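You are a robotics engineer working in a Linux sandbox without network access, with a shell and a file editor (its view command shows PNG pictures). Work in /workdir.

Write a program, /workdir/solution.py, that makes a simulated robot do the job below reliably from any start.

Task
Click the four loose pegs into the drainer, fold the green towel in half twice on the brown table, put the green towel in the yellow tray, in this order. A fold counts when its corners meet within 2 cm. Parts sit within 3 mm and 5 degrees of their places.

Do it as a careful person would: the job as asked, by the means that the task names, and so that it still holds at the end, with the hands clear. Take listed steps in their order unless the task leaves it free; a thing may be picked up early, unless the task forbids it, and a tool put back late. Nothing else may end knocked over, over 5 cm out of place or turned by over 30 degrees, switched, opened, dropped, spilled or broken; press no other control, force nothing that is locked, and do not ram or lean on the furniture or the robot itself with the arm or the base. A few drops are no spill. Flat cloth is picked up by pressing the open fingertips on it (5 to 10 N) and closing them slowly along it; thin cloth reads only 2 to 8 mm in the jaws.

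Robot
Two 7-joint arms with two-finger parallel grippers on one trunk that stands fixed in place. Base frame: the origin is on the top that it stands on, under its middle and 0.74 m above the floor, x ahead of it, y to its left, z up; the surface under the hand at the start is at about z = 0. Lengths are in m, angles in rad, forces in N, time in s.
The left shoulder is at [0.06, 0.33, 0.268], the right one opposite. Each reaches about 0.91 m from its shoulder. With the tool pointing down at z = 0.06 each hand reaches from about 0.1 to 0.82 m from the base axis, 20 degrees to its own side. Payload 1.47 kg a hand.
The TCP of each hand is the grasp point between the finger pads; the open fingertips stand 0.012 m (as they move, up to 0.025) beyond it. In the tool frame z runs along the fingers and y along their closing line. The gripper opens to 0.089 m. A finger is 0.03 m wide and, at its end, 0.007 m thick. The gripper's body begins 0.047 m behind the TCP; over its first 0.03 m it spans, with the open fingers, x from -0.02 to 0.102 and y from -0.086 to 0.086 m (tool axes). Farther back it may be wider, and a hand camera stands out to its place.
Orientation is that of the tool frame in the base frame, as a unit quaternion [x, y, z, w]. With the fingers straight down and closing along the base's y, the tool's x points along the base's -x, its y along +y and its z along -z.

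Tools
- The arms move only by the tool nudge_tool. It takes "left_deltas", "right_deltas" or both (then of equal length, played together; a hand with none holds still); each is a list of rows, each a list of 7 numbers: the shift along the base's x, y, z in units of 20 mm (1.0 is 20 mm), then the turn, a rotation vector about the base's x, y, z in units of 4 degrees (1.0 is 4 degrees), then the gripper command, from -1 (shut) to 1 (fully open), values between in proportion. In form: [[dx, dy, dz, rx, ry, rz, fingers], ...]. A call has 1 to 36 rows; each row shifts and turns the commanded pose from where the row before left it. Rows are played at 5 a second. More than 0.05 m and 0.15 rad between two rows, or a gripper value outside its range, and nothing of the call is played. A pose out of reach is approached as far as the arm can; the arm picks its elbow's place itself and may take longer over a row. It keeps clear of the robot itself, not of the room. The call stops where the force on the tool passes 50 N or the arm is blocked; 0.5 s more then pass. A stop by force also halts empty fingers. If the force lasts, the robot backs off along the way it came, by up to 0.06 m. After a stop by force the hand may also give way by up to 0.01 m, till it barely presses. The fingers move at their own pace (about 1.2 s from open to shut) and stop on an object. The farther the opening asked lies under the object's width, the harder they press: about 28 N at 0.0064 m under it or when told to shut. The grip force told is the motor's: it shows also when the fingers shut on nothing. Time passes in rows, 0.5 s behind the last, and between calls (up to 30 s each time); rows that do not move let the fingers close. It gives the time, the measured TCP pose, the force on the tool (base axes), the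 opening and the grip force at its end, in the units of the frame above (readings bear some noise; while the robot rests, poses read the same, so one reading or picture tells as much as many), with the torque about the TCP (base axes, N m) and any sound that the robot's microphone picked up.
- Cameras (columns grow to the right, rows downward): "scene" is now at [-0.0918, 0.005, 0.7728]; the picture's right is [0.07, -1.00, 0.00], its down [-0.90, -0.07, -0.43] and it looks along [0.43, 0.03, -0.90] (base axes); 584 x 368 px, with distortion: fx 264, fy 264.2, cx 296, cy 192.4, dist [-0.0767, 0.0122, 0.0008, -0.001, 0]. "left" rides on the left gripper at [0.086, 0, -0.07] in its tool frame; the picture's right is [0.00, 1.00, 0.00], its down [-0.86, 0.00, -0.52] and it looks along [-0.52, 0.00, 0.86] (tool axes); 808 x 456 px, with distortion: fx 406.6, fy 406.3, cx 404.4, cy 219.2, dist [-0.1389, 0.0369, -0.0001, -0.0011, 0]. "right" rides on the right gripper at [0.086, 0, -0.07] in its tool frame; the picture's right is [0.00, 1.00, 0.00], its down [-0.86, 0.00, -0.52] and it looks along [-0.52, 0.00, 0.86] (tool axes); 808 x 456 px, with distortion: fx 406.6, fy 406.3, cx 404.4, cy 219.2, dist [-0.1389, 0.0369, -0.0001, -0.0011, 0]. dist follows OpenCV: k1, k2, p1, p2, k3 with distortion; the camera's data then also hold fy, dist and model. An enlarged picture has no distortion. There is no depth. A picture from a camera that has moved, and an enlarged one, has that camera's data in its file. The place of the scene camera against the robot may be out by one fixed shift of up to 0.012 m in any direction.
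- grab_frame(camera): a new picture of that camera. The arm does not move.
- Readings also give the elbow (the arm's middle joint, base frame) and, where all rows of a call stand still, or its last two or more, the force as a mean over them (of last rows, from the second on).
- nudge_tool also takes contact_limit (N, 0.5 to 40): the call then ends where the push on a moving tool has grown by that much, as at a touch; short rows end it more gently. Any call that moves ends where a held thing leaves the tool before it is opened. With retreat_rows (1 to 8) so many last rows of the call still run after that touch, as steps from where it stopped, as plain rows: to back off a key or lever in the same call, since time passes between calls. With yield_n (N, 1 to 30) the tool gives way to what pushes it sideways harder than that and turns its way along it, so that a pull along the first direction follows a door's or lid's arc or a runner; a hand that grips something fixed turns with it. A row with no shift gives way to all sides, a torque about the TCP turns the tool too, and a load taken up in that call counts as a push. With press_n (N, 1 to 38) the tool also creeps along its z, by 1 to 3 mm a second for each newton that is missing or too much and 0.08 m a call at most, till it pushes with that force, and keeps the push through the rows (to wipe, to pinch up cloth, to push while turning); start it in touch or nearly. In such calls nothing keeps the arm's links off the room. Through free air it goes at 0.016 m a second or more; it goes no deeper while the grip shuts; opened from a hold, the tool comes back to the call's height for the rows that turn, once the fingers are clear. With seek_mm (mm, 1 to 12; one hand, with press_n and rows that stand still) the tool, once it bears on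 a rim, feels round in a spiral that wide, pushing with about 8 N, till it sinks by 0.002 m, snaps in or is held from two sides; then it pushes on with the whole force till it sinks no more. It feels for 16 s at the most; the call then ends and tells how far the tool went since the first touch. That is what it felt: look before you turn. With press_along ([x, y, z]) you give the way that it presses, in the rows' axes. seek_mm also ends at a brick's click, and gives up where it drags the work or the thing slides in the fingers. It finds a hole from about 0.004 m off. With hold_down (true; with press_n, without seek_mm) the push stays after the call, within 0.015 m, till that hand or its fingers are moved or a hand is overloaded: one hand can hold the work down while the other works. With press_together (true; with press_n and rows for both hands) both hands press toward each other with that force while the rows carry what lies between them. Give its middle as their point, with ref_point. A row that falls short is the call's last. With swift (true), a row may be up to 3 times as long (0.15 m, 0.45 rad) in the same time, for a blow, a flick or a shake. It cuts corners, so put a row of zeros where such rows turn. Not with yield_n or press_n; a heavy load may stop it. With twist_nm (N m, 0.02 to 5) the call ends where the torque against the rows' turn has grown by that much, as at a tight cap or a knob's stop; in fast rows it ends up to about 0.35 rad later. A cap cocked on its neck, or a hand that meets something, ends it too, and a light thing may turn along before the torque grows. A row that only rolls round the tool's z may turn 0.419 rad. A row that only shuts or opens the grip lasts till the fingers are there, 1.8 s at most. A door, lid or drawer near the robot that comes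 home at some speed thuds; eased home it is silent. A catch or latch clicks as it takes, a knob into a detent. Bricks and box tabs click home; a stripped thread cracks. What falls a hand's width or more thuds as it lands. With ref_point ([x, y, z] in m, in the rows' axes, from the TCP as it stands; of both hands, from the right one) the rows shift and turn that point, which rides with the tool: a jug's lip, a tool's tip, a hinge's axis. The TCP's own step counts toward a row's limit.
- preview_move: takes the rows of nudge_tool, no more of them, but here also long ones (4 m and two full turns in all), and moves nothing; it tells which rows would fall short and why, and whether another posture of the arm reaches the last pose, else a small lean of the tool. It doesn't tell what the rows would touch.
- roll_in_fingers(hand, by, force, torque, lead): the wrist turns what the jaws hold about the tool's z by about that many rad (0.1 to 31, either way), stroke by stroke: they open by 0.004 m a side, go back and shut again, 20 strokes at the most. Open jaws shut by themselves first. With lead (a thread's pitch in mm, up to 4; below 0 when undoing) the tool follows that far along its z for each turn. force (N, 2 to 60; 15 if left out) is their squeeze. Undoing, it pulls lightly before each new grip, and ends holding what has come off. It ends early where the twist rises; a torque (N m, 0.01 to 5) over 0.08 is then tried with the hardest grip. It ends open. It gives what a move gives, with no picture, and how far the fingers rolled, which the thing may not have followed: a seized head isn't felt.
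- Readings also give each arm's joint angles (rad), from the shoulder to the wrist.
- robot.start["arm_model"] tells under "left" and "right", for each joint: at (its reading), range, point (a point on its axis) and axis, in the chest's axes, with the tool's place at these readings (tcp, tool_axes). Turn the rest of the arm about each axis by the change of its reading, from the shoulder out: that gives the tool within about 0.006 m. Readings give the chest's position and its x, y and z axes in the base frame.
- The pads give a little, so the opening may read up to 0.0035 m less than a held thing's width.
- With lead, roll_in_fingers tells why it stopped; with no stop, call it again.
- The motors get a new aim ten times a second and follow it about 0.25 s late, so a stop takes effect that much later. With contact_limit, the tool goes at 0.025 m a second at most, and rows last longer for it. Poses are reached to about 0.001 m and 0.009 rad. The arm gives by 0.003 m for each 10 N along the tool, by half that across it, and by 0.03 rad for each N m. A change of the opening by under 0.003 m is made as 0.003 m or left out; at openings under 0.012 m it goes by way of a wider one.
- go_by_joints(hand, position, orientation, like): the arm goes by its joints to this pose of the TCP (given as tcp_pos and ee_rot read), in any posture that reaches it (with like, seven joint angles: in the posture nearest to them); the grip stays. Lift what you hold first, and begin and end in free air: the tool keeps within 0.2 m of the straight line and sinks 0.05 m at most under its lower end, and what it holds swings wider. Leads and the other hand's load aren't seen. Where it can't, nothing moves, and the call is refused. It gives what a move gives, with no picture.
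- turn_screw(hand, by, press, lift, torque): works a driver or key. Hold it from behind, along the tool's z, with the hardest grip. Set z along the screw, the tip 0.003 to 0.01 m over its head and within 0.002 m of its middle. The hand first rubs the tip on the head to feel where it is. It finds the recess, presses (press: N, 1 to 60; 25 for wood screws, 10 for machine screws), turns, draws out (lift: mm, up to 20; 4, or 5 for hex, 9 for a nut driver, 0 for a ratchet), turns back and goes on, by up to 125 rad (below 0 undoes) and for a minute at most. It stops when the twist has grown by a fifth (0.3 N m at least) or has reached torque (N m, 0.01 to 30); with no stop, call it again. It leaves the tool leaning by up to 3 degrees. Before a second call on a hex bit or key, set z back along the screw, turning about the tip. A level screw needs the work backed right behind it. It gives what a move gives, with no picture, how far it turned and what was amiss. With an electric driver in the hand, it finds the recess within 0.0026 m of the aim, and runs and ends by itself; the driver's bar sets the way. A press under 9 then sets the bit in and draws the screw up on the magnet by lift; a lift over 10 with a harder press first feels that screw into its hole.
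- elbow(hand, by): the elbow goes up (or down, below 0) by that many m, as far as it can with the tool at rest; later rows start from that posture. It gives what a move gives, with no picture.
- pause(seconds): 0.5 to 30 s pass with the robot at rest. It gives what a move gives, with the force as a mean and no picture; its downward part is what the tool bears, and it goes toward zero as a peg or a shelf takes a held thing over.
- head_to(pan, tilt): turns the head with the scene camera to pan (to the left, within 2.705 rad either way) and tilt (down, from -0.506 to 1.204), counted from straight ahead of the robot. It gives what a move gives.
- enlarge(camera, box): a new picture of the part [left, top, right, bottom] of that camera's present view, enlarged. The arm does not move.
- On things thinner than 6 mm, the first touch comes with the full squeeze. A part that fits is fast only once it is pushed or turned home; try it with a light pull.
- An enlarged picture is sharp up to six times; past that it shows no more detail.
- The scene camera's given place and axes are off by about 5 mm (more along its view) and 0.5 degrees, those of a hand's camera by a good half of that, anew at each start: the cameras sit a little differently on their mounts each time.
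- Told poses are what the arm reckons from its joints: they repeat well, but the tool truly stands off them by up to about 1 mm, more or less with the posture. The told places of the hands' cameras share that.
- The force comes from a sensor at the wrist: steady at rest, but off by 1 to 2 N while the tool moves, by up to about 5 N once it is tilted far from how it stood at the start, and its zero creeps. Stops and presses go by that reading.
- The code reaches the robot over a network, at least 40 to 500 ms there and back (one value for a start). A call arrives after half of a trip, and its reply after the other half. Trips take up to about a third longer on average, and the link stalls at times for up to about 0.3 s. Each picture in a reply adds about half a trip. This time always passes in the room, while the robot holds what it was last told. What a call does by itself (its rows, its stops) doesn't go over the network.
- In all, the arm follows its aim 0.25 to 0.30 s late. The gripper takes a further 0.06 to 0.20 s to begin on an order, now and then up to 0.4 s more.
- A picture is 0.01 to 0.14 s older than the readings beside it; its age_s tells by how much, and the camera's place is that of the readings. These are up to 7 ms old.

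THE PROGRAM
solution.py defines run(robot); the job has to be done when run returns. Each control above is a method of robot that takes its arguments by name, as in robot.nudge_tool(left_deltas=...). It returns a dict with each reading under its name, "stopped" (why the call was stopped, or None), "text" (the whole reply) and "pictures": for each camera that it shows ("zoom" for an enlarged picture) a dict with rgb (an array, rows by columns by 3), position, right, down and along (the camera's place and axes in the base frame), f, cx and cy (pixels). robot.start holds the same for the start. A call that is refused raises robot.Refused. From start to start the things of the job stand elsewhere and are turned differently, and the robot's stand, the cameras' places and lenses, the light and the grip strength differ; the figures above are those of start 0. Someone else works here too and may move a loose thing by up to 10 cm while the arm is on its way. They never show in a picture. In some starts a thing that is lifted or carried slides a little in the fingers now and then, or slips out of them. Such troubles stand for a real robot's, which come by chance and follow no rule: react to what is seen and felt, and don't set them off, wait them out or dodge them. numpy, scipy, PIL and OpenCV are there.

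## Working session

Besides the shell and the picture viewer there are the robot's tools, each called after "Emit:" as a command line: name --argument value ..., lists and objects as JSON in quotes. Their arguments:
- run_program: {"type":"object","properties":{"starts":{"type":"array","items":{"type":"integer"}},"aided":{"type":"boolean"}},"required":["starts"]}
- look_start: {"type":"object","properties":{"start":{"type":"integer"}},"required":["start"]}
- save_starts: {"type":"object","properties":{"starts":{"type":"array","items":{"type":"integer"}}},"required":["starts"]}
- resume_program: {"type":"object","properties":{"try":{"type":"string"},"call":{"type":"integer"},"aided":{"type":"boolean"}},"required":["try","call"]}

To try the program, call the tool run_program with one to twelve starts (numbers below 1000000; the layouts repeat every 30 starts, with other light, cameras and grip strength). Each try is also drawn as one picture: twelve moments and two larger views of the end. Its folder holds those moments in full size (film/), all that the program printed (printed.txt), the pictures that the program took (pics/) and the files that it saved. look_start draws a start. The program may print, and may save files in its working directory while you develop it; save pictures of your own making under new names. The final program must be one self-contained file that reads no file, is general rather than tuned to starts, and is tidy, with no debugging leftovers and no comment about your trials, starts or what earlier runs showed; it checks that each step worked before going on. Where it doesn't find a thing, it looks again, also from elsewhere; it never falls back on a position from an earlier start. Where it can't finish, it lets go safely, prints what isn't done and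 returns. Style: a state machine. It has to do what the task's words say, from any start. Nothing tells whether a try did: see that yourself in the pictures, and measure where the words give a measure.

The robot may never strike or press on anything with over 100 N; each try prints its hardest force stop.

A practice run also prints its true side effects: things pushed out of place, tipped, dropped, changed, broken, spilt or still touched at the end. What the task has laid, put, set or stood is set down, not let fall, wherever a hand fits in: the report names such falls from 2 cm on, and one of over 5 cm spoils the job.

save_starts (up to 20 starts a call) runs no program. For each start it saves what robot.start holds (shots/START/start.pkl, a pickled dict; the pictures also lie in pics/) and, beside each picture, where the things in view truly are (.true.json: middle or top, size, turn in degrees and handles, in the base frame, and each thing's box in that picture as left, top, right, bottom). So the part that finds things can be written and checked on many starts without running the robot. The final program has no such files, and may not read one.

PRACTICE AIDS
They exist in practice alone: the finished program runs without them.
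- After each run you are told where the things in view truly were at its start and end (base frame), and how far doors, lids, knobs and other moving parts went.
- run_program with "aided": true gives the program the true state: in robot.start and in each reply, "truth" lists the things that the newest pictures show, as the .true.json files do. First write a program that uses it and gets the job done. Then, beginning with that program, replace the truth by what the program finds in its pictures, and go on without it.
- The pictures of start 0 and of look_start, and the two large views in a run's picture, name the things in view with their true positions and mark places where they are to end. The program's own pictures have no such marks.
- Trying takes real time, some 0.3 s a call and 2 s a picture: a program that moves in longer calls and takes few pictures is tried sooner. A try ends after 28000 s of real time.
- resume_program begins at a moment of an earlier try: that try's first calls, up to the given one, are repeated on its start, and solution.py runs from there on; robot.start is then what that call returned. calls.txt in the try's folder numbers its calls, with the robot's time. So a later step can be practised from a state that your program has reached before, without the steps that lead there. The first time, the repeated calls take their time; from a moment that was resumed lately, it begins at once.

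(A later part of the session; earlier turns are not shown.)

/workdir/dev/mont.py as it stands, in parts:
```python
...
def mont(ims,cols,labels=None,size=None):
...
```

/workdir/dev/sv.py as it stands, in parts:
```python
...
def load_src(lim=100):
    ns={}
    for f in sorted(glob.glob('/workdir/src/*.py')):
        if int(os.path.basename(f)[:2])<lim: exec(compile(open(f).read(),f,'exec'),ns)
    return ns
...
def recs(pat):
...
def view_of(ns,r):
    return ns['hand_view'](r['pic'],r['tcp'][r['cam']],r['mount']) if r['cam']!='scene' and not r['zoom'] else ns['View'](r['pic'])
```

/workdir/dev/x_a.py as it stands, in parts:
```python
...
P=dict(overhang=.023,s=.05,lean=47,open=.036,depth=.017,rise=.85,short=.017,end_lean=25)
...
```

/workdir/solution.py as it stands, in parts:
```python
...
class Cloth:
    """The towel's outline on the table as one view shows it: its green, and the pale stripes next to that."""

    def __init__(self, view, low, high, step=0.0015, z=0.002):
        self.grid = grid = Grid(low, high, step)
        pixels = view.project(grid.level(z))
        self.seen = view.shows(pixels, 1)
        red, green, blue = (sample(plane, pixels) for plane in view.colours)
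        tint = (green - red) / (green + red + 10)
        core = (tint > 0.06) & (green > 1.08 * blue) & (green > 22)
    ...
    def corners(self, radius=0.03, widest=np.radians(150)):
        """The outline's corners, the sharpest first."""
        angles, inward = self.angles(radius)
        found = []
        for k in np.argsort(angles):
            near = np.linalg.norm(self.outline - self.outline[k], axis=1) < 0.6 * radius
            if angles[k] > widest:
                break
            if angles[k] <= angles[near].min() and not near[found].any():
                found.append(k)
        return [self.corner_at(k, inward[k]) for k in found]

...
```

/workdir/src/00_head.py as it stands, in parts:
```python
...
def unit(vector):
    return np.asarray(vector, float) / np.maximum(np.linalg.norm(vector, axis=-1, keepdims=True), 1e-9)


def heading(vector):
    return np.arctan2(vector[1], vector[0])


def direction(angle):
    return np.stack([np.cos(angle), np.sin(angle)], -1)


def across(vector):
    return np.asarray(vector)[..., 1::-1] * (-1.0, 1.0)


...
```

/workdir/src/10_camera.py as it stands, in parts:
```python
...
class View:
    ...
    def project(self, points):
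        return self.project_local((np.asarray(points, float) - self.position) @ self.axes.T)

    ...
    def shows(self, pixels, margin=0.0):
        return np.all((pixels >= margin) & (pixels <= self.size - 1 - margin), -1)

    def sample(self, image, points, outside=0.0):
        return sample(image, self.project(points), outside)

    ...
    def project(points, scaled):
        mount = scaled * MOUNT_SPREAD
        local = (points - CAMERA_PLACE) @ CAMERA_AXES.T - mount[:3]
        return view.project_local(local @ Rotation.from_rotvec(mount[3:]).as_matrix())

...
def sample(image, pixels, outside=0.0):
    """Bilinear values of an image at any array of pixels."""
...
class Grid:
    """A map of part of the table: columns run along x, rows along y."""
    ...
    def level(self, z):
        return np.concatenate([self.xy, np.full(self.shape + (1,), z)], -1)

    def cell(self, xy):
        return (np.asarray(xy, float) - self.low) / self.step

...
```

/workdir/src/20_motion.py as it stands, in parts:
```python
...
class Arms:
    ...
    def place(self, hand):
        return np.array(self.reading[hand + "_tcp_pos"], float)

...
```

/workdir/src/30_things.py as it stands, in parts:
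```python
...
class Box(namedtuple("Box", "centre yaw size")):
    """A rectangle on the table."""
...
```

View /workdir/view/a.png

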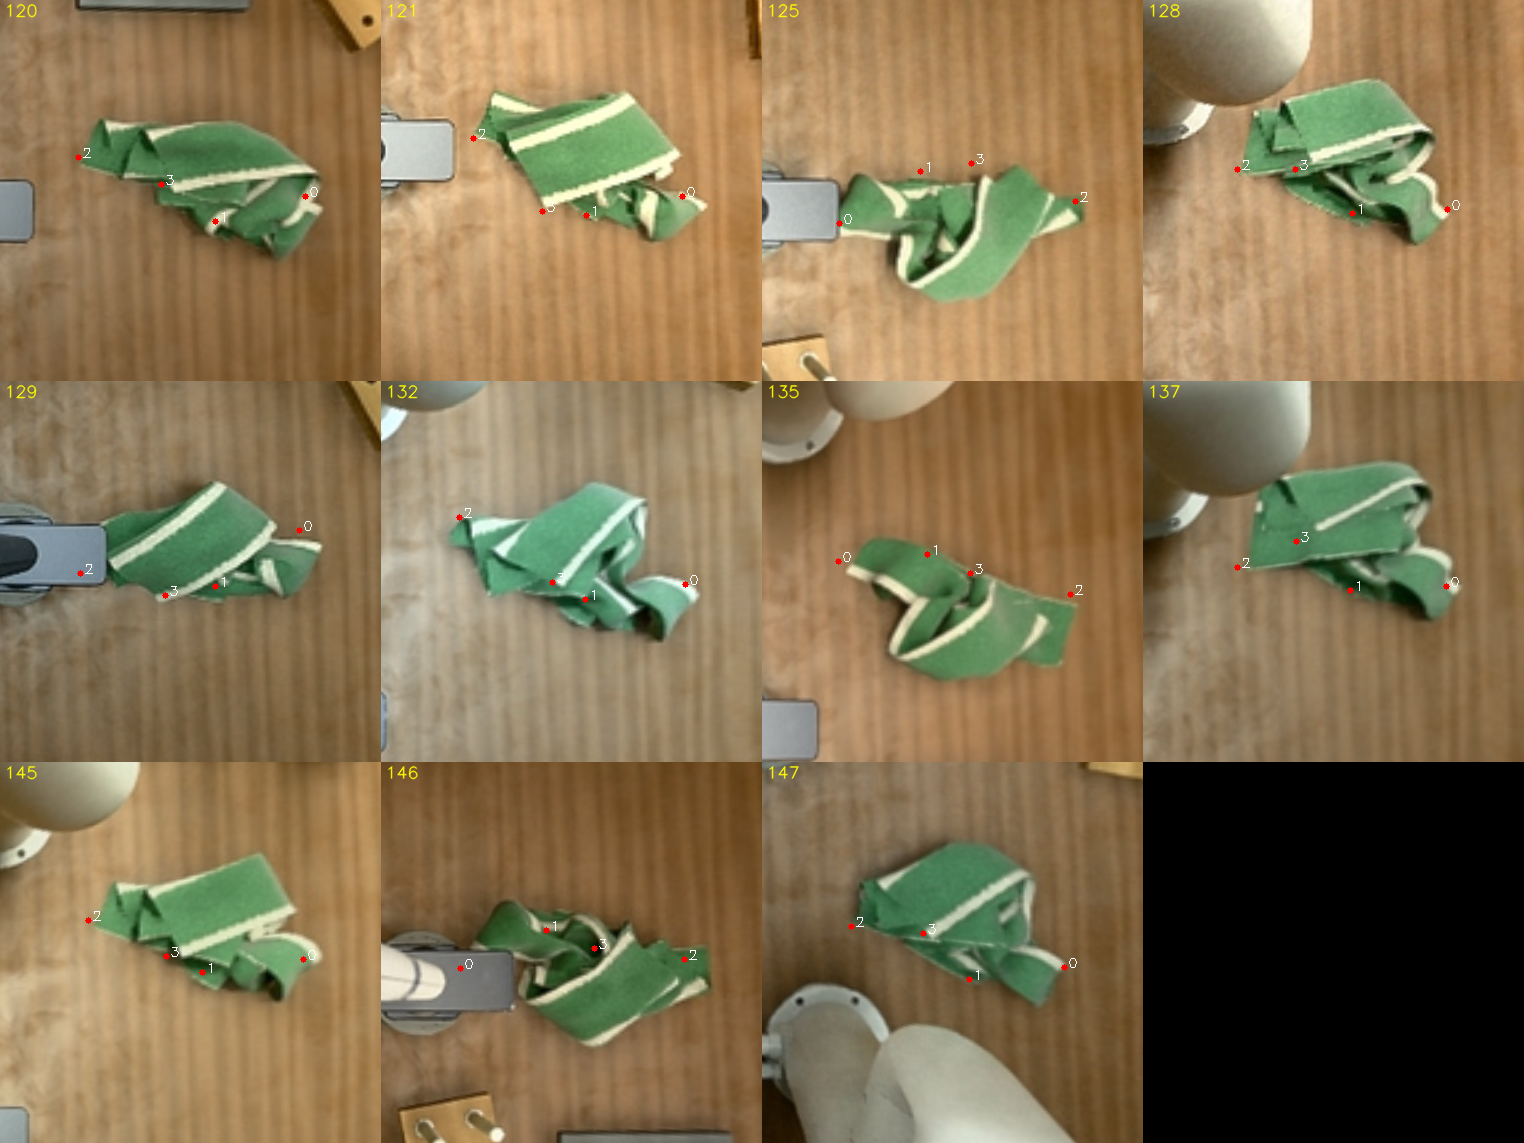

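```bash
cd /workdir; cp -r src src_old_1200; cat > src/40_towel.py <<'E'
# ---------------------------------------------------------------- seeing the towel
TOWEL = np.array([0.37, 0.26])
STRIPE_PITCH, STRIPE_WIDTH = 0.065, 0.009       # the pale stripes run along the towel's length
# A pinch leaves a crease, and one near a corner would make the corner stand up. So the towel is
# taken by a ridge that meets a short edge this far from the corner, or that points at the corner.
HEM_ALONG, HEM_INSIDE, NOSE_INSIDE = 0.052, 0.016, 0.045
Corner = namedtuple("Corner", "tip inward angle")
Ridge = namedtuple("Ridge", "xy az on_hem")     # az: from the ridge's outer end into the cloth


def disc(radius):
    cells = int(round(radius))
    return cv2.getStructuringElement(cv2.MORPH_ELLIPSE, (2 * cells + 1, 2 * cells + 1))


class Cloth:
    """The towel's outline on the table as one view shows it: its green, and the pale stripes next to that."""

    def __init__(self, view, low, high, step=0.0015, z=0.002):
        self.grid = grid = Grid(low, high, step)
        pixels = view.project(grid.level(z))
        self.seen = view.shows(pixels, 1)
        red, green, blue = (sample(plane, pixels) for plane in view.colours)
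        tint = (green - red) / (green + red + 10)
        core = (tint > 0.06) & (green > 1.08 * blue) & (green > 22)
        core = cv2.morphologyEx(core.astype(np.uint8), cv2.MORPH_OPEN, disc(0.002 / step))
        beyond = cv2.distanceTransform(1 - core, cv2.DIST_L2, 3) * step
        wood = tint[(beyond < 0.06) & (tint < -0.06) & (blue > 0.35 * green)]
        pale = (tint > (0.52 * np.median(wood) if wood.size else -0.06)) & (blue > 0.52 * green) & (green > 45)
        mask = (core | (pale & (beyond < 0.016))).astype(np.uint8)
        mask = cv2.morphologyEx(cv2.morphologyEx(mask, cv2.MORPH_CLOSE, disc(0.002 / step)), cv2.MORPH_OPEN, disc(1))
        outline = max(cv2.findContours(mask, cv2.RETR_EXTERNAL, cv2.CHAIN_APPROX_NONE)[0], key=cv2.contourArea,
                      default=np.zeros((1, 1, 2), np.int32))
        self.mask = cv2.drawContours(np.zeros_like(mask), [outline], 0, 1, cv2.FILLED)
        plain = np.median(tint[core > 0]) if core.any() else 1.0
        self.stripes = (np.clip(1.4 - 2 * tint / plain, 0, 1) * self.mask).astype(np.float32)
        self.cells = outline[:, 0]
        self.outline = grid.place(self.cells)
        self.true_edge = ndimage.binary_erosion(self.seen, iterations=3)[self.cells[:, 1], self.cells[:, 0]]
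        self.area = self.mask.sum() * step ** 2

    def covers(self, xy):
        return sample(self.mask, self.grid.cell(xy)) > 0

    def box(self):
        """The smallest rectangle round the outline, its longer side first and pointing to the left."""
        centre, size, angle = cv2.minAreaRect(self.outline.astype(np.float32))
        return Box(np.array(centre), np.radians(angle + 90 * (size[1] > size[0])) % np.pi, np.sort(size)[::-1])

    def corners(self, radius=0.03, widest=np.radians(150)):
        """The outline's corners, the sharpest first."""
        kernel = disc(radius / self.grid.step).astype(np.float32)
        offsets = np.arange(len(kernel), dtype=np.float32) - len(kernel) // 2
        columns, rows = self.cells.T

        def summed(weights, image):
            return cv2.filter2D(image.astype(np.float32), -1, weights, borderType=cv2.BORDER_CONSTANT)[rows, columns]

        angles = 2 * np.pi * summed(kernel / kernel.sum(), self.mask | ~self.seen)
        inward = np.arctan2(summed(kernel * offsets[:, None], self.mask), summed(kernel * offsets, self.mask))
        found = []
        for k in np.argsort(angles)[:np.sum(angles < widest)]:
            near = np.linalg.norm(self.outline - self.outline[k], axis=1) < 0.6 * radius
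            if angles[k] <= angles[near].min() and not near[found].any():
                found.append(k)
        return [Corner(self.outline[k], float(inward[k]), float(angles[k])) for k in found]

    def edge(self, start, along, inward, band, reach=0.025):
        """How far inward of a line the outline runs, over a band along the line; nan if it isn't seen there."""
        points = self.outline[self.true_edge] - start
        run, depth = points @ along, points @ inward
        depth = depth[(run > band[0]) & (run < band[1]) & (np.abs(depth) < reach)]
        return float(np.median(depth)) if len(depth) * self.grid.step > 0.4 * (band[1] - band[0]) else np.nan

    def profile(self, image, start, along, inward, runs, depths):
        """For each run along a line: a map's mean over the depths inward of it."""
        places = start + np.asarray(runs)[:, None, None] * along + np.asarray(depths)[:, None] * inward
        return sample(image.astype(np.float32), self.grid.cell(places)).mean(1)

    def hem_ridge(self, corner):
        """The ridge on a corner's short edge, if that lies flat and free up to its first stripe; else None."""
        index = np.linalg.norm(self.outline - corner.tip, axis=1).argmin()
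        runs = np.arange(-0.04, 0.09, 0.001)
        for way in (1, -1):
            points = self.outline[(index + way * np.arange(1 + len(self.outline) // 2)) % len(self.outline)]
            away = np.maximum.accumulate(np.linalg.norm(points - points[0], axis=1))
            part = points[(away > 0.022) & (away < 0.078)]
            if len(part) < 10:
                continue
            _, spreads, (along, _) = np.linalg.svd(part - part.mean(0), full_matrices=False)
            along = along * np.sign(along @ (part[-1] - points[0]))
            inward = across(along) * np.sign(across(along) @ direction(corner.inward))
            start = part.mean(0) + along * ((points[0] - part.mean(0)) @ along)
            pale = self.profile(self.stripes, start, along, inward, runs, np.linspace(0.006, 0.036, 11))
            pale = ndimage.uniform_filter1d(pale, 5)
            stripe = runs[np.argmax(pale * (runs > 0.03) * (runs < 0.082))]
            between = (runs > stripe - 0.045) & (runs < stripe - 0.012)
            covered = self.profile(self.mask, start, along, inward, runs, np.linspace(0.028, 0.04, 5)) > 0.5
            if (spreads[1] / np.sqrt(len(part)) < 0.002 and np.interp(stripe, runs, pale) > 0.65
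                    and pale[between].mean() < 0.2 and covered[between].all()):
                width = np.clip(stripe - runs[covered][0], *(STRIPE_PITCH + np.array([-0.5, 0.5]) * STRIPE_WIDTH))
                return Ridge(start + (stripe - width + HEM_ALONG) * along + HEM_INSIDE * inward, heading(inward), True)
        return None

    def nose_ridge(self, corner):
        """A ridge that points at a corner, in the middle of the cloth behind it."""
        offsets = self.grid.xy[self.mask > 0] - corner.tip
        behind = offsets[np.abs(np.linalg.norm(offsets, axis=1) - NOSE_INSIDE) < 0.01]
        inward = unit(behind.mean(0)) if len(behind) else direction(corner.inward)
        return Ridge(corner.tip + NOSE_INSIDE * inward, heading(inward), False)

    def ridge(self, corner):
        return self.hem_ridge(corner) or self.nose_ridge(corner)
E
cd dev; cat > t_hem.py <<'E'
# t_hem.py RUNPATTERN: hem ridges on all stored towel views, against the truth
from sv import *; from mont import *
ns=load_src(50); globals().update({k:ns[k] for k in('Cloth','direction','across','distance')}); ims=[];lab=[]; n=[0,0]
for d in sorted(glob.glob(f'/workdir/runs/{sys.argv[1]}*')):
    m=[l for l in open(d+'/log.txt') if 'state take_corner' in l or 'state size_up' in l]
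    if not m: continue
    for k,r in recs(os.path.basename(d)).items():
        own=[np.array(t['own_corners']) for t in r['truth'] or [] if 'own_corners' in t]
        if k<=int(m[0].split()[2][1:]) or not own or (r['cam']=='scene' and not r['zoom']): continue
        own=own[0]; v=view_of(ns,r)
        c=Cloth(v,(.1,-.45),(.56,.55)) if r['zoom'] else Cloth(v,r['tcp'][r['cam']][:2]-.13,r['tcp'][r['cam']][:2]+.13,.001)
        for co in c.corners():
            h=c.hem_ridge(co)
            if not h: continue
            t=direction(h.az); al=across(t)*np.sign(across(t)@(h.xy-co.tip)); tip=h.xy-.052*al-.016*t
            e=own[:,:2]-tip; j=np.linalg.norm(e,axis=1).argmin(); ok=np.linalg.norm(e[j])<(.016 if r['zoom'] else .009); n[int(ok)]+=1
            if not ok or len(sys.argv)>2:
                g=ns['Grid'](h.xy-.09,h.xy+.09,.0008); im=ns['sample'](v.rgb,v.project(g.level(.002)))[:,:,::-1].copy(); P=lambda p:tuple(int(x) for x in g.cell(p[:2]))
                for p in own: cv2.circle(im,P(p),3,(0,0,255),-1)
                cv2.line(im,P(h.xy-.015*t),P(h.xy+.015*t),(255,0,255),2); cv2.circle(im,P(tip),3,(255,0,0),-1)
                ims.append(im); lab.append(f"{d[-3:]}:{k} {r['cam'][0]} #{j} {e[j]@al*1000:.0f},{e[j]@t*1000:.0f} z{own[j,2]*1000:.0f}")
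print('bad,good',n); cv2.imwrite('/workdir/view/a.png',mont(ims[:40],8,lab))
E
python t_hem.py 029
```

```text
bad,good [282, 115]/workdir/src/40_towel.py:100: RuntimeWarning: Mean of empty slice.
  and pale[between].mean() < 0.2 and covered[between].all()):
numpy/_core/_methods.py:144: RuntimeWarning: invalid value encountered in divide
  ret = ret.dtype.type(ret / rcount)
```

View /workdir/view/a.png

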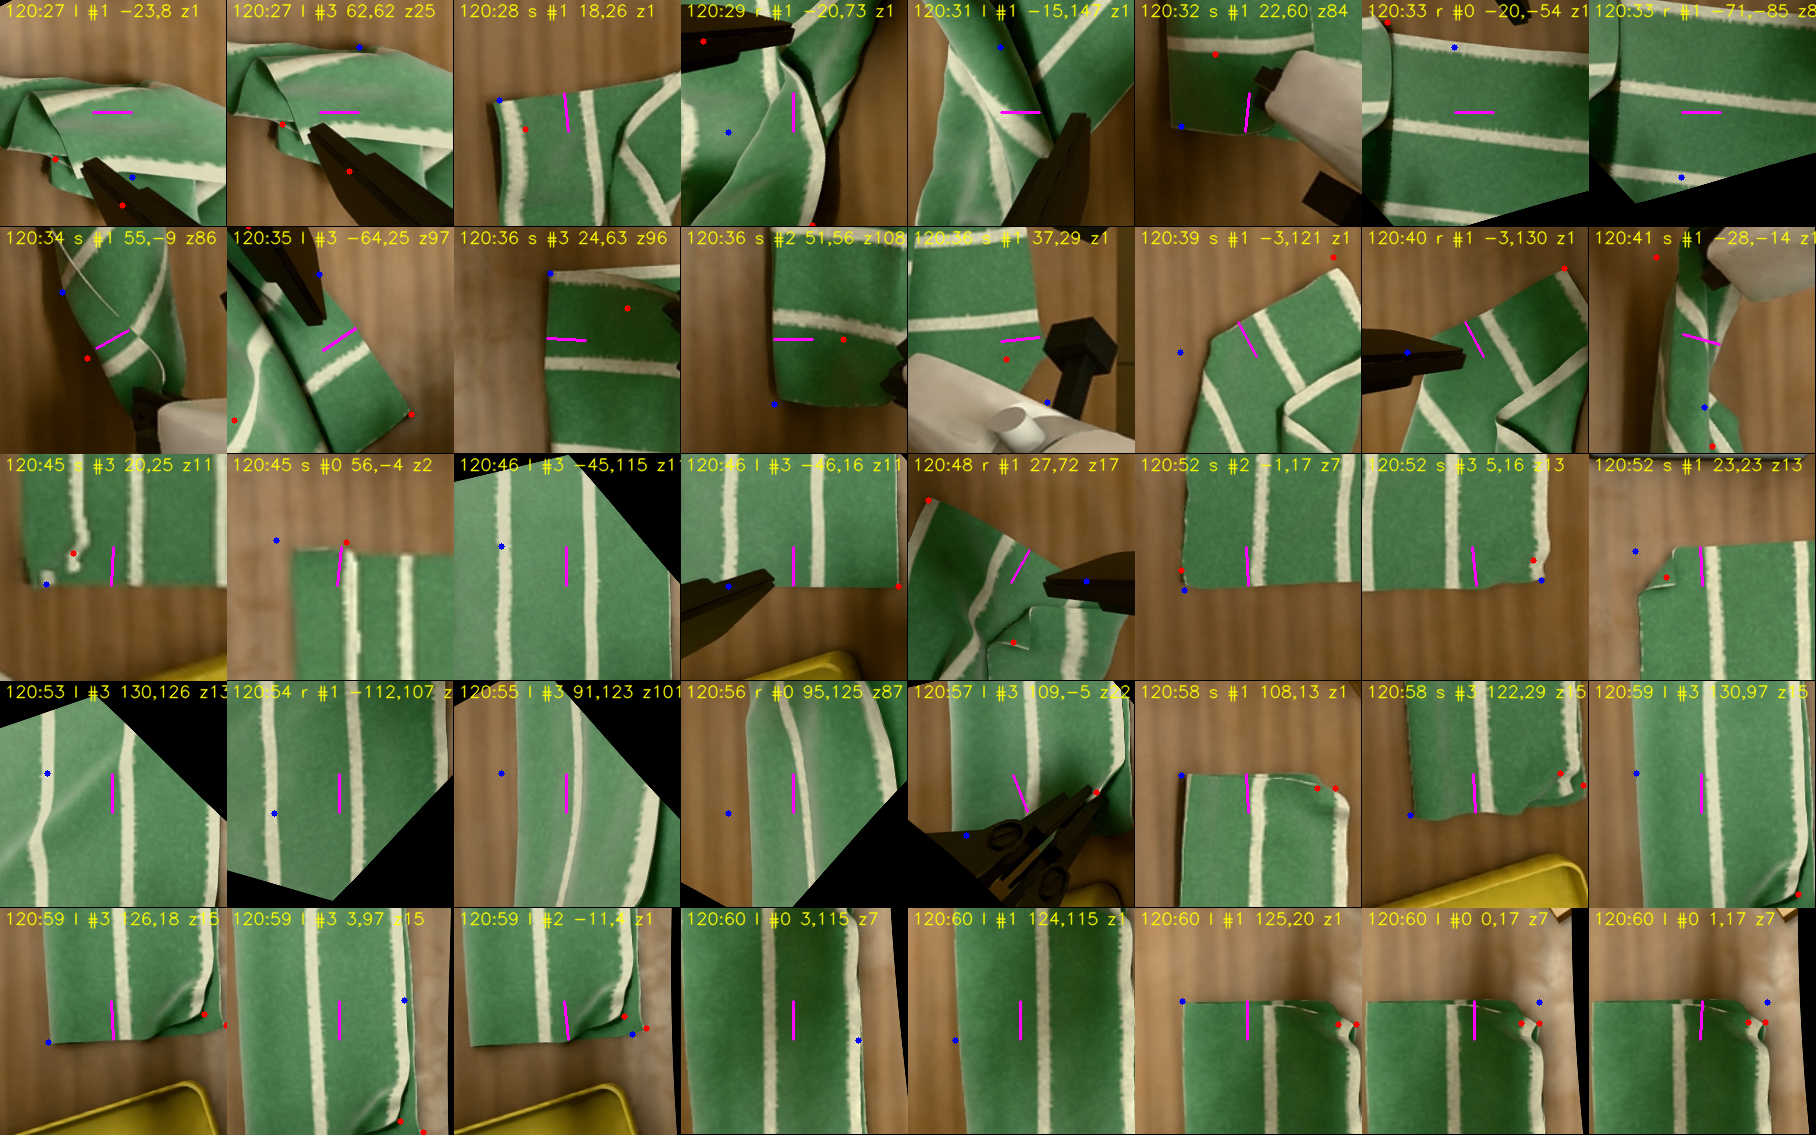

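```bash
cd /workdir; wc -l src/*.py dev/*.py; cat src/00_head.py src/10_camera.py src/20_motion.py
```

```text
    61 src/00_head.py
   164 src/10_camera.py
   214 src/20_motion.py
   203 src/30_things.py
   113 src/40_towel.py
    57 src/50_job.py
   139 src/55_pegs.py
   131 src/58_room.py
   243 src/60_spread.py
   141 src/65_fold.py
    31 src/90_run.py
     7 dev/build.py
    21 dev/chk1.py
     9 dev/crop.py
     4 dev/ed.py
    62 dev/fit_fingers.py
    18 dev/flow.py
    16 dev/folds.py
    29 dev/layouts.py
    70 dev/lib0.py
     7 dev/lst.py
    25 dev/mock.py
    22 dev/mock2.py
    12 dev/mont.py
   149 dev/old_65_fold.py
    37 dev/rec.py
    13 dev/res.py
    12 dev/show.py
    41 dev/sv.py
    12 dev/t1.py
    19 dev/t_cloth.py
    30 dev/t_corner.py
    11 dev/t_heap.py
    22 dev/t_hem.py
     6 dev/t_lay.py
    40 dev/t_pegs.py
    12 dev/t_plan.py
    18 dev/t_survey.py
    16 dev/tr.py
    15 dev/vw.py
    58 dev/x_a.py
    38 dev/x_cloth.py
    47 dev/x_end.py
    11 dev/x_hem.py
    28 dev/x_line.py
    34 dev/x_pin2.py
    48 dev/x_pinch.py
    38 dev/x_re.py
    40 dev/x_s.py
    19 dev/x_two.py
    11 dev/zc.py
  2624 total
"""Click four pegs into the drainer, spread and fold the towel twice, and lay it in the tray."""
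import contextlib
import itertools
from collections import namedtuple
from functools import cached_property

import cv2
import numpy as np
from scipy import ndimage, optimize
from scipy.spatial.transform import Rotation

# ---------------------------------------------------------------- the robot (m, rad)
HANDS = ("left", "right")
SIDE = {"left": 1.0, "right": -1.0}
OTHER = {"left": "right", "right": "left"}
BASE = {hand: np.array([0.06, 0.33 * SIDE[hand]]) for hand in HANDS}
SHOULDER_Z = 0.268
WRIST_BACK, WRIST_ASIDE = 0.247, 0.076      # the wrist's middle, from the TCP
WRIST_RANGE = (0.21, 0.615)                 # its comfortable distances from the shoulder
UPPER_ARM, FOREARM = 0.298, 0.351
ELBOW_BACK = 0.14                           # how far the elbow may go behind the shoulder
MAX_OPENING = 0.089
ROW_SHIFT, ROW_TURN, MAX_ROWS = 0.02, np.radians(4.0), 36
UP = np.array([0.0, 0.0, 1.0])


class Setback(Exception):
    """A step did not work; the state machine looks again and decides how to go on."""


class Slipped(Setback):
    """What was held has left the fingers."""


def wrap(angle):
    return (angle + np.pi) % (2 * np.pi) - np.pi


def unit(vector):
    return np.asarray(vector, float) / np.maximum(np.linalg.norm(vector, axis=-1, keepdims=True), 1e-9)


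def heading(vector):
    return np.arctan2(vector[1], vector[0])


def direction(angle):
    return np.stack([np.cos(angle), np.sin(angle)], -1)


def across(vector):
    return np.asarray(vector)[..., 1::-1] * (-1.0, 1.0)


def at(xy, z):
    xy = np.asarray(xy, float)[..., :2]
    return np.concatenate([xy, np.broadcast_to(z, xy.shape[:-1])[..., None]], -1)


def distance(a, b):
    return float(np.linalg.norm(np.asarray(a, float) - np.asarray(b, float)))
# ---------------------------------------------------------------- cameras
CAMERA_PLACE = np.array([0.086, 0.0, -0.07])
CAMERA_AXES = np.array([[0.0, 1.0, 0.0], [-0.8564, 0.0, -0.5163], [-0.5163, 0.0, 0.8564]])
MOUNT_SPREAD = np.array([0.0016, 0.0016, 0.004, 0.004, 0.004, 0.004])
# Edges of a fully open finger as its camera sees them (tool axes), with the number of points taken on each.
FINGER_EDGES = (((0.015, 0.0521, -0.002), (0.015, 0.0521, 0.0087), 8),
                ((0.015, 0.0511, 0.0107), (0.015, 0.0481, 0.0107), 4),
                ((0.011, 0.0445, 0.0105), (-0.011, 0.0445, 0.0105), 10),
                ((-0.0145, 0.0445, 0.0065), (-0.0145, 0.0445, -0.016), 10))


class View:
    """A picture with its camera's geometry; shift and turn (base axes) correct the told place and axes."""

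    def __init__(self, picture, shift=0.0, turn=np.eye(3)):
        self.rgb = np.ascontiguousarray(picture["rgb"], np.uint8)
        self.shift, self.turn = shift, turn
        self.axes = np.array([picture[key] for key in ("right", "down", "along")], float) @ turn.T
        self.position = np.array(picture["position"], float) + shift
        self.focal = np.array([picture["f"], picture.get("fy", picture["f"])], float)
        self.centre = np.array([picture["cx"], picture["cy"]], float)
        self.dist = np.array(picture.get("dist", np.zeros(5)), float)
        self.size = np.array(self.rgb.shape[1::-1])

    def _distort(self, xy):
        k1, k2, p1, p2, k3 = self.dist
        x, y = xy[..., 0], xy[..., 1]
        r2 = np.minimum(x * x + y * y, 3.0)
        gain = 1 + r2 * (k1 + r2 * (k2 + r2 * k3))
        return np.stack([x * gain + 2 * p1 * x * y + p2 * (r2 + 2 * x * x),
                         y * gain + p1 * (r2 + 2 * y * y) + 2 * p2 * x * y], -1)

    def project_local(self, local):
        depth = np.maximum(local[..., 2:], 1e-4)
        return self._distort(local[..., :2] / depth) * self.focal + self.centre

    def project(self, points):
        return self.project_local((np.asarray(points, float) - self.position) @ self.axes.T)

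    def rays(self, pixels):
        seen = (np.asarray(pixels, float) - self.centre) / self.focal
        xy = seen.copy()
        for _ in range(12):
            xy += seen - self._distort(xy)
        return np.concatenate([xy, np.ones_like(xy[..., :1])], -1) @ self.axes

    def on_level(self, pixels, z=0.0):
        """Where the pixels' rays meet the level z, as x and y."""
        rays = self.rays(pixels)
        return self.position[:2] + rays[..., :2] * (z - self.position[2]) / np.minimum(rays[..., 2:], -1e-3)

    def shows(self, pixels, margin=0.0):
        return np.all((pixels >= margin) & (pixels <= self.size - 1 - margin), -1)

    def sample(self, image, points, outside=0.0):
        return sample(image, self.project(points), outside)

    @cached_property
    def colours(self):
        """Red, green and blue, lightly smoothed."""
        return cv2.split(cv2.GaussianBlur(self.rgb.astype(np.float32), (0, 0), 0.8))

    @cached_property
    def edge_tensor(self):
        tones = [16 * np.sqrt(plane + 4) for plane in self.colours]
        du = [cv2.Sobel(plane, -1, 1, 0, scale=0.125) for plane in tones]
        dv = [cv2.Sobel(plane, -1, 0, 1, scale=0.125) for plane in tones]
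        return cv2.merge([sum(a * b for a, b in zip(*pair)) for pair in ((du, du), (du, dv), (dv, dv))])

    def edge_match(self, points, tangents):
        """From -1 to 1 for each point of an outline: how well the picture shows an edge that runs its way."""
        pixels = self.project(points)
        run = self.project(points + 1e-3 * tangents) - pixels
        u, v = np.moveaxis(run / (np.linalg.norm(run, axis=-1, keepdims=True) + 1e-9), -1, 0)
        uu, uv, vv = np.moveaxis(sample(self.edge_tensor, pixels), -1, 0)
        along = np.maximum(uu * u * u + 2 * uv * u * v + vv * v * v, 0)
        over, along = np.sqrt(np.maximum(uu + vv - along, 0)), np.sqrt(along)
        return (over - along) / (over + along + 7.0)


def hand_view(picture, tcp, mount):
    """A hand camera's picture, tied to the TCP's reading; mount corrects the camera in its own axes."""
    told = View(picture)
    place = tcp + (CAMERA_AXES @ CAMERA_PLACE + mount[:3]) @ told.axes
    return View(picture, place - told.position, Rotation.from_rotvec(mount[3:] @ told.axes).as_matrix())


def find_mount(view):
    """How a hand's camera truly sits, from the outline of its open fingers; None if that is not clear."""
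    starts, ways, sides = (np.array(part) for part in zip(*[
        ((np.add(a, share * np.subtract(b, a))) * (1, side, 1), np.subtract(b, a) * (1, side, 1), side)
        for side in (-1, 1) for a, b, count in FINGER_EDGES for share in np.linspace(0, 1, count)]))

    def project(points, scaled):
        mount = scaled * MOUNT_SPREAD
        local = (points - CAMERA_PLACE) @ CAMERA_AXES.T - mount[:3]
        return view.project_local(local @ Rotation.from_rotvec(mount[3:]).as_matrix())

    pixels = project(starts, np.zeros(6))
    tangents = project(starts + 0.01 * ways, np.zeros(6)) - pixels
    normals = tangents[:, ::-1] * (-1, 1) * (sides / np.linalg.norm(tangents, axis=1))[:, None]
    grey = cv2.GaussianBlur(view.rgb.mean(2).astype(np.float32), (0, 0), 1.0)

    def rise(image, places):
        return sample(image, places + normals) - sample(image, places - normals)

    shifts = np.array(list(itertools.product(range(-30, 31), repeat=2)))[:, None]
    votes = np.clip(rise(np.log(grey + 25), pixels + shifts), -0.1, 0.15)
    for side in (-1, 1):
        pixels[sides == side] += shifts[votes[:, sides == side].sum(1).argmax(), 0]
    steps = np.arange(-4, 4.01, 0.1)[:, None] * np.ones(len(pixels))
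    for _ in range(3):
        rises = rise(grey, pixels + steps[..., None] * normals)
        edges = pixels + np.average(steps, 0, np.maximum(rises - 0.5 * rises.max(0), 1e-9))[:, None] * normals
        clear = rises.max(0) > 3
        fit = optimize.least_squares(lambda m: np.r_[((project(starts, m) - edges) * normals).sum(1)[clear] / 0.6, m],
                                     np.zeros(6), loss="soft_l1")
        pixels = project(starts, fit.x)
    good = np.sum(np.abs(fit.fun[:-6]) < 1.5) > 0.62 * len(clear) and np.abs(fit.x).max() < 4.5
    return fit.x * MOUNT_SPREAD if good else None


def sample(image, pixels, outside=0.0):
    """Bilinear values of an image at any array of pixels."""
    flat = np.clip(pixels, -1e4, 1e4).reshape(-1, 2).astype(np.float32)
    count = len(flat)
    flat = np.resize(flat, (-(-count // 1024), 1024, 2))
    values = cv2.remap(image, flat, None, cv2.INTER_LINEAR, borderValue=(outside,) * 4)
    return values.reshape((-1,) + image.shape[2:])[:count].reshape(pixels.shape[:-1] + image.shape[2:])


class Grid:
    """A map of part of the table: columns run along x, rows along y."""

    def __init__(self, low, high, step):
        self.low, self.step = np.array(low, float), step
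        counts = np.ceil((np.array(high) - self.low) / step).astype(int) + 1
        self.xy = self.low + step * np.stack(np.meshgrid(np.arange(counts[0]), np.arange(counts[1])), -1)
        self.shape = self.xy.shape[:2]

    def level(self, z):
        return np.concatenate([self.xy, np.full(self.shape + (1,), z)], -1)

    def cell(self, xy):
        return (np.asarray(xy, float) - self.low) / self.step

    def place(self, cell):
        return self.low + self.step * np.asarray(cell, float)


def climb(score, start, steps, rounds=4, reach=2):
    """Maximises score (of an array of parameter sets) on ever finer grids; gives the parameters and their score."""
    best, steps = np.array(start, float), np.array(steps, float)
    for _ in range(rounds):
        trials = best + steps * np.array(list(itertools.product(range(-reach, reach + 1), repeat=len(best))))
        scores = score(trials)
        best, steps, reach = trials[scores.argmax()], steps / 2, min(reach, 2)
    return best, float(scores.max())


def peaks(values, radius, count):
    """Cells (column, row) of the highest local maxima of a map."""
    rows, columns = np.nonzero((values == ndimage.maximum_filter(values, 2 * radius + 1)) & (values > 0))
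    return np.stack([columns, rows], 1)[np.argsort(-values[rows, columns])[:count]]
# ---------------------------------------------------------------- moving the arms
class Pose(namedtuple("Pose", "p az lean", defaults=(np.zeros(2),))):
    """The TCP's place; az: where the hand's camera side points; lean: where to and how far the fingers slant."""

    def rotation(self):
        return slant(self.lean) * Rotation.from_euler("yz", [np.pi, self.az - np.pi])


def slant(lean):
    return Rotation.from_rotvec(at(-across(lean), 0.0))


def radial(hand, point):
    """Direction from the arm's base to a point."""
    return heading(np.asarray(point)[:2] - BASE[hand])


def lean_needed(hand, place):
    """The least outward lean (inward below zero) that keeps the wrist well within reach and the elbow off the wall."""
    leans = np.radians(sorted(range(-44, 61, 2), key=abs))
    out = distance(place[:2], BASE[hand]) - WRIST_BACK * np.sin(leans) - WRIST_ASIDE * np.cos(leans)
    up = place[2] - SHOULDER_Z + WRIST_BACK * np.cos(leans) - WRIST_ASIDE * np.sin(leans)
    wrist = np.hypot(out, up)
    spread = np.arccos(np.clip((UPPER_ARM ** 2 + wrist ** 2 - FOREARM ** 2) / (2 * UPPER_ARM * wrist), -1, 1))
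    elbow = UPPER_ARM * np.cos(np.arctan2(up, out) + spread)
    return leans[np.argmin(np.abs(wrist - np.clip(wrist, *WRIST_RANGE)) + np.maximum(-ELBOW_BACK - elbow, 0))]


def easy(hand, place, az=None):
    """A pose at that place, as upright as the arm's reach allows; unless told, the camera points outward."""
    place, outward = np.asarray(place, float), radial(hand, place)
    return Pose(place, outward if az is None else az, lean_needed(hand, place) * direction(outward))


def unwound(hand, pose):
    """The same pose, its azimuth counted so that the last joint never has to pass its stop."""
    outward = radial(hand, pose.p)
    return pose._replace(az=outward + wrap(pose.az - outward))


def blend(a, b, share):
    return Pose(*(x + (y - x) * share for x, y in zip(a, b)))


def swing(hand, start, end, count=None):
    """Poses that lead from start to end round the arm's own base instead of across it."""
    first, turn = radial(hand, start.p), wrap(radial(hand, end.p) - radial(hand, start.p))
    count = count or int(abs(turn) / 0.45) + 1
    end, poses = unwound(hand, end), []
    for share in np.arange(1, count + 1) / count:
        reach = np.interp(share, (0, 1), [distance(pose.p[:2], BASE[hand]) for pose in (start, end)])
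        pose = blend(start, end, share)
        poses.append(pose._replace(p=at(BASE[hand] + reach * direction(first + share * turn), pose.p[2])))
    return poses


class Arms:
    """The robot's controls, with the newest readings kept."""

    def __init__(self, robot):
        self.robot = robot
        self.reading = robot.start
        self.heard = ""
        self.mount = {hand: np.zeros(6) for hand in HANDS}
        self.asked = {hand: 0.0 if self.squeeze(hand) > 3 else self.opening(hand) for hand in HANDS}

    def call(self, control, **arguments):
        try:
            reply = getattr(self.robot, control)(**arguments)
        except self.robot.Refused as refusal:
            raise Setback(f"{control} was refused: {refusal}") from None
        if "left_tcp_pos" in reply:
            self.reading = reply
        self.heard += str(reply.get("heard", ""))
        return reply

    # readings
    def place(self, hand):
        return np.array(self.reading[hand + "_tcp_pos"], float)

    def rotation(self, hand):
        return Rotation.from_quat(self.reading[hand + "_ee_rot"])

    def force(self, hand):
        return np.array(self.reading[hand + "_ft_force"], float)

    def opening(self, hand):
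        return float(self.reading[hand + "_gripper_width"])

    def squeeze(self, hand):
        return float(self.reading[hand + "_grasp_force"])

    def pose(self, hand):
        place, fingers = self.place(hand), self.rotation(hand).apply(UP)
        lean = unit(fingers[:2]) * np.arctan2(np.hypot(*fingers[:2]), -fingers[2])
        az = heading((slant(lean).inv() * self.rotation(hand)).apply((1.0, 0.0, 0.0)))
        wound = radial(hand, place) + SIDE[hand] * self.reading[hand + "_joint angles"][6]
        return Pose(place, wound + wrap(az - wound), lean)

    # pictures
    def picture(self, camera):
        return self.call("grab_frame", camera=camera)["pictures"][camera]

    def look(self, camera):
        picture = self.picture(camera)
        return hand_view(picture, self.place(camera), self.mount[camera]) if camera in HANDS else View(picture)

    def enlarge(self, camera, view, points, margin):
        """An enlarged picture of the part of the present view that holds the points."""
        pixels = view.project(points)
        low = np.clip(pixels.min(0) - margin, 0, view.size - 24)
        high = np.clip(pixels.max(0) + margin, low + 20, view.size - 1)
        reply = self.call("enlarge", camera=camera, box=[int(v) for v in (*low, *high)])
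        return View(reply["pictures"]["zoom"], view.shift, view.turn)

    # moves
    def _rows(self, ways, step):
        """Rows that take each hand through its poses, all hands in step."""
        tracks = {hand: [self.pose(hand)] for hand in ways}
        for stage in zip(*ways.values()):
            legs = {hand: (tracks[hand][-1], unwound(hand, pose)) for hand, pose in zip(ways, stage)}
            length = max(max(distance(a.p, b.p) / step, np.hypot(b.az - a.az, distance(a.lean, b.lean)) / (3.2 * step))
                         for a, b in legs.values())
            count = max(1, int(np.ceil(length - 0.02)))
            for hand, (a, b) in legs.items():
                tracks[hand] += [blend(a, b, k / count) for k in range(1, count + 1)]
        rows = {}
        for hand, track in tracks.items():
            turns = [self.rotation(hand)] + [pose.rotation() for pose in track[1:]]
            fingers = self.fingers(self.asked[hand])
            rows[hand] = [[*((b.p - a.p) / ROW_SHIFT), *((s * r.inv()).as_rotvec() / ROW_TURN), fingers]
                          for a, b, r, s in zip(track, track[1:], turns, turns[1:])]
        return rows

    @staticmethod
    def fingers(opening):
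        return float(np.clip(2 * opening / MAX_OPENING - 1, -1, 1))

    def play(self, rows, **options):
        """Plays rows; tells whether they ended at a touch that was asked for."""
        for first in range(0, len(next(iter(rows.values()))), MAX_ROWS):
            part = {hand + "_deltas": np.array(part[first:first + MAX_ROWS], float).tolist()
                    for hand, part in rows.items()}
            reply = self.call("nudge_tool", **part, **options)
            if reply["stopped"]:
                if "as much as was asked" in reply["stopped"]:
                    return True
                raise (Slipped if "left the tool" in reply["stopped"] else Setback)(reply["stopped"])
        return False

    def travel(self, ways, step=0.045, openings=None, slack=0.004, **options):
        """Moves one or both hands through lists of poses; tells whether a touch ended the move."""
        self.asked.update(openings or {})
        for _ in range(2):
            if self.play(self._rows(ways, step), **options):
                return True
            ways = {hand: way[-1:] for hand, way in ways.items() if distance(self.place(hand), way[-1].p) > slack}
            if not ways:
                return False
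        raise Setback(f"the {' and '.join(ways)} hand fell short of its aim")

    def go(self, hand, *poses, opening=None, **options):
        return self.travel({hand: poses}, openings=None if opening is None else {hand: opening}, **options)

    def swing_to(self, hand, pose, *then, **options):
        return self.go(hand, *swing(hand, self.pose(hand), pose), *then, **options)

    def press(self, hand, force, rows, shift=(0.0, 0.0), **options):
        """Pushes straight down with that force, meanwhile shifting sideways."""
        row = [*(np.asarray(shift) / rows / ROW_SHIFT), 0, 0, 0, 0, self.fingers(self.asked[hand])]
        self.play({hand: [row] * rows}, press_n=force, press_along=[0, 0, -1], **options)

    def shifted(self, hand, shift):
        pose = self.pose(hand)
        return pose._replace(p=pose.p + np.asarray(shift, float))

    def grip(self, openings):
        self.asked.update(openings)
        self.play({hand: [[0] * 6 + [self.fingers(opening)]] for hand, opening in openings.items()})

    def ease_fingers(self, towards, widths, **options):
        """Takes the fingers slowly through these openings; the finger on the side toward stays where it is."""
        self.asked.update({hand: widths[-1] for hand in towards})
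        with contextlib.suppress(Slipped):
            self.play({hand: [[*(toward * (before - width) / 2 / ROW_SHIFT), 0, 0, 0, 0, self.fingers(width)]
                              for before, width in zip([widths[0], *widths], widths)]
                       for hand, toward in towards.items()}, **options)

    def raise_elbows(self):
        """Brings an elbow that has drifted to the side, where there may be a wall, back over its arm."""
        for hand in HANDS:
            aside = across(direction(radial(hand, self.place(hand)))) @ (self.reading[hand + "_elbow"][:2] - BASE[hand])
            if abs(aside) > 0.08 and self.place(hand)[2] > 0.1:
                was = np.array(self.reading[hand + "_elbow"])
                self.call("elbow", hand=hand, by=0.25)
                note("elbow", hand, aside, was, np.array(self.reading[hand + "_elbow"]), self.place(hand))

    def reachable(self, ways):
        """Asks the robot whether the hands can go through these poses from where they are."""
        rows = self._rows(ways, 0.3)
        try:
            reply = self.call("preview_move", **{hand + "_deltas": np.array(part).tolist() for hand, part in rows.items()})
        except Setback:
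            return False
        return "fall short" not in reply["text"]

    def take_posture(self, hand, pose):
        """Goes to a pose by the joints, into the posture with the elbow straight up."""
        outward = radial(hand, pose.p)
        like = [-SIDE[hand] * outward, -0.5, 0.0, 2.1, 0.0, 1.4, SIDE[hand] * wrap(pose.az - outward)]
        reply = self.call("go_by_joints", hand=hand, position=pose.p.tolist(),
                          orientation=pose.rotation().as_quat().tolist(), like=like)
        if reply["stopped"]:
            raise Setback(reply["stopped"])
```

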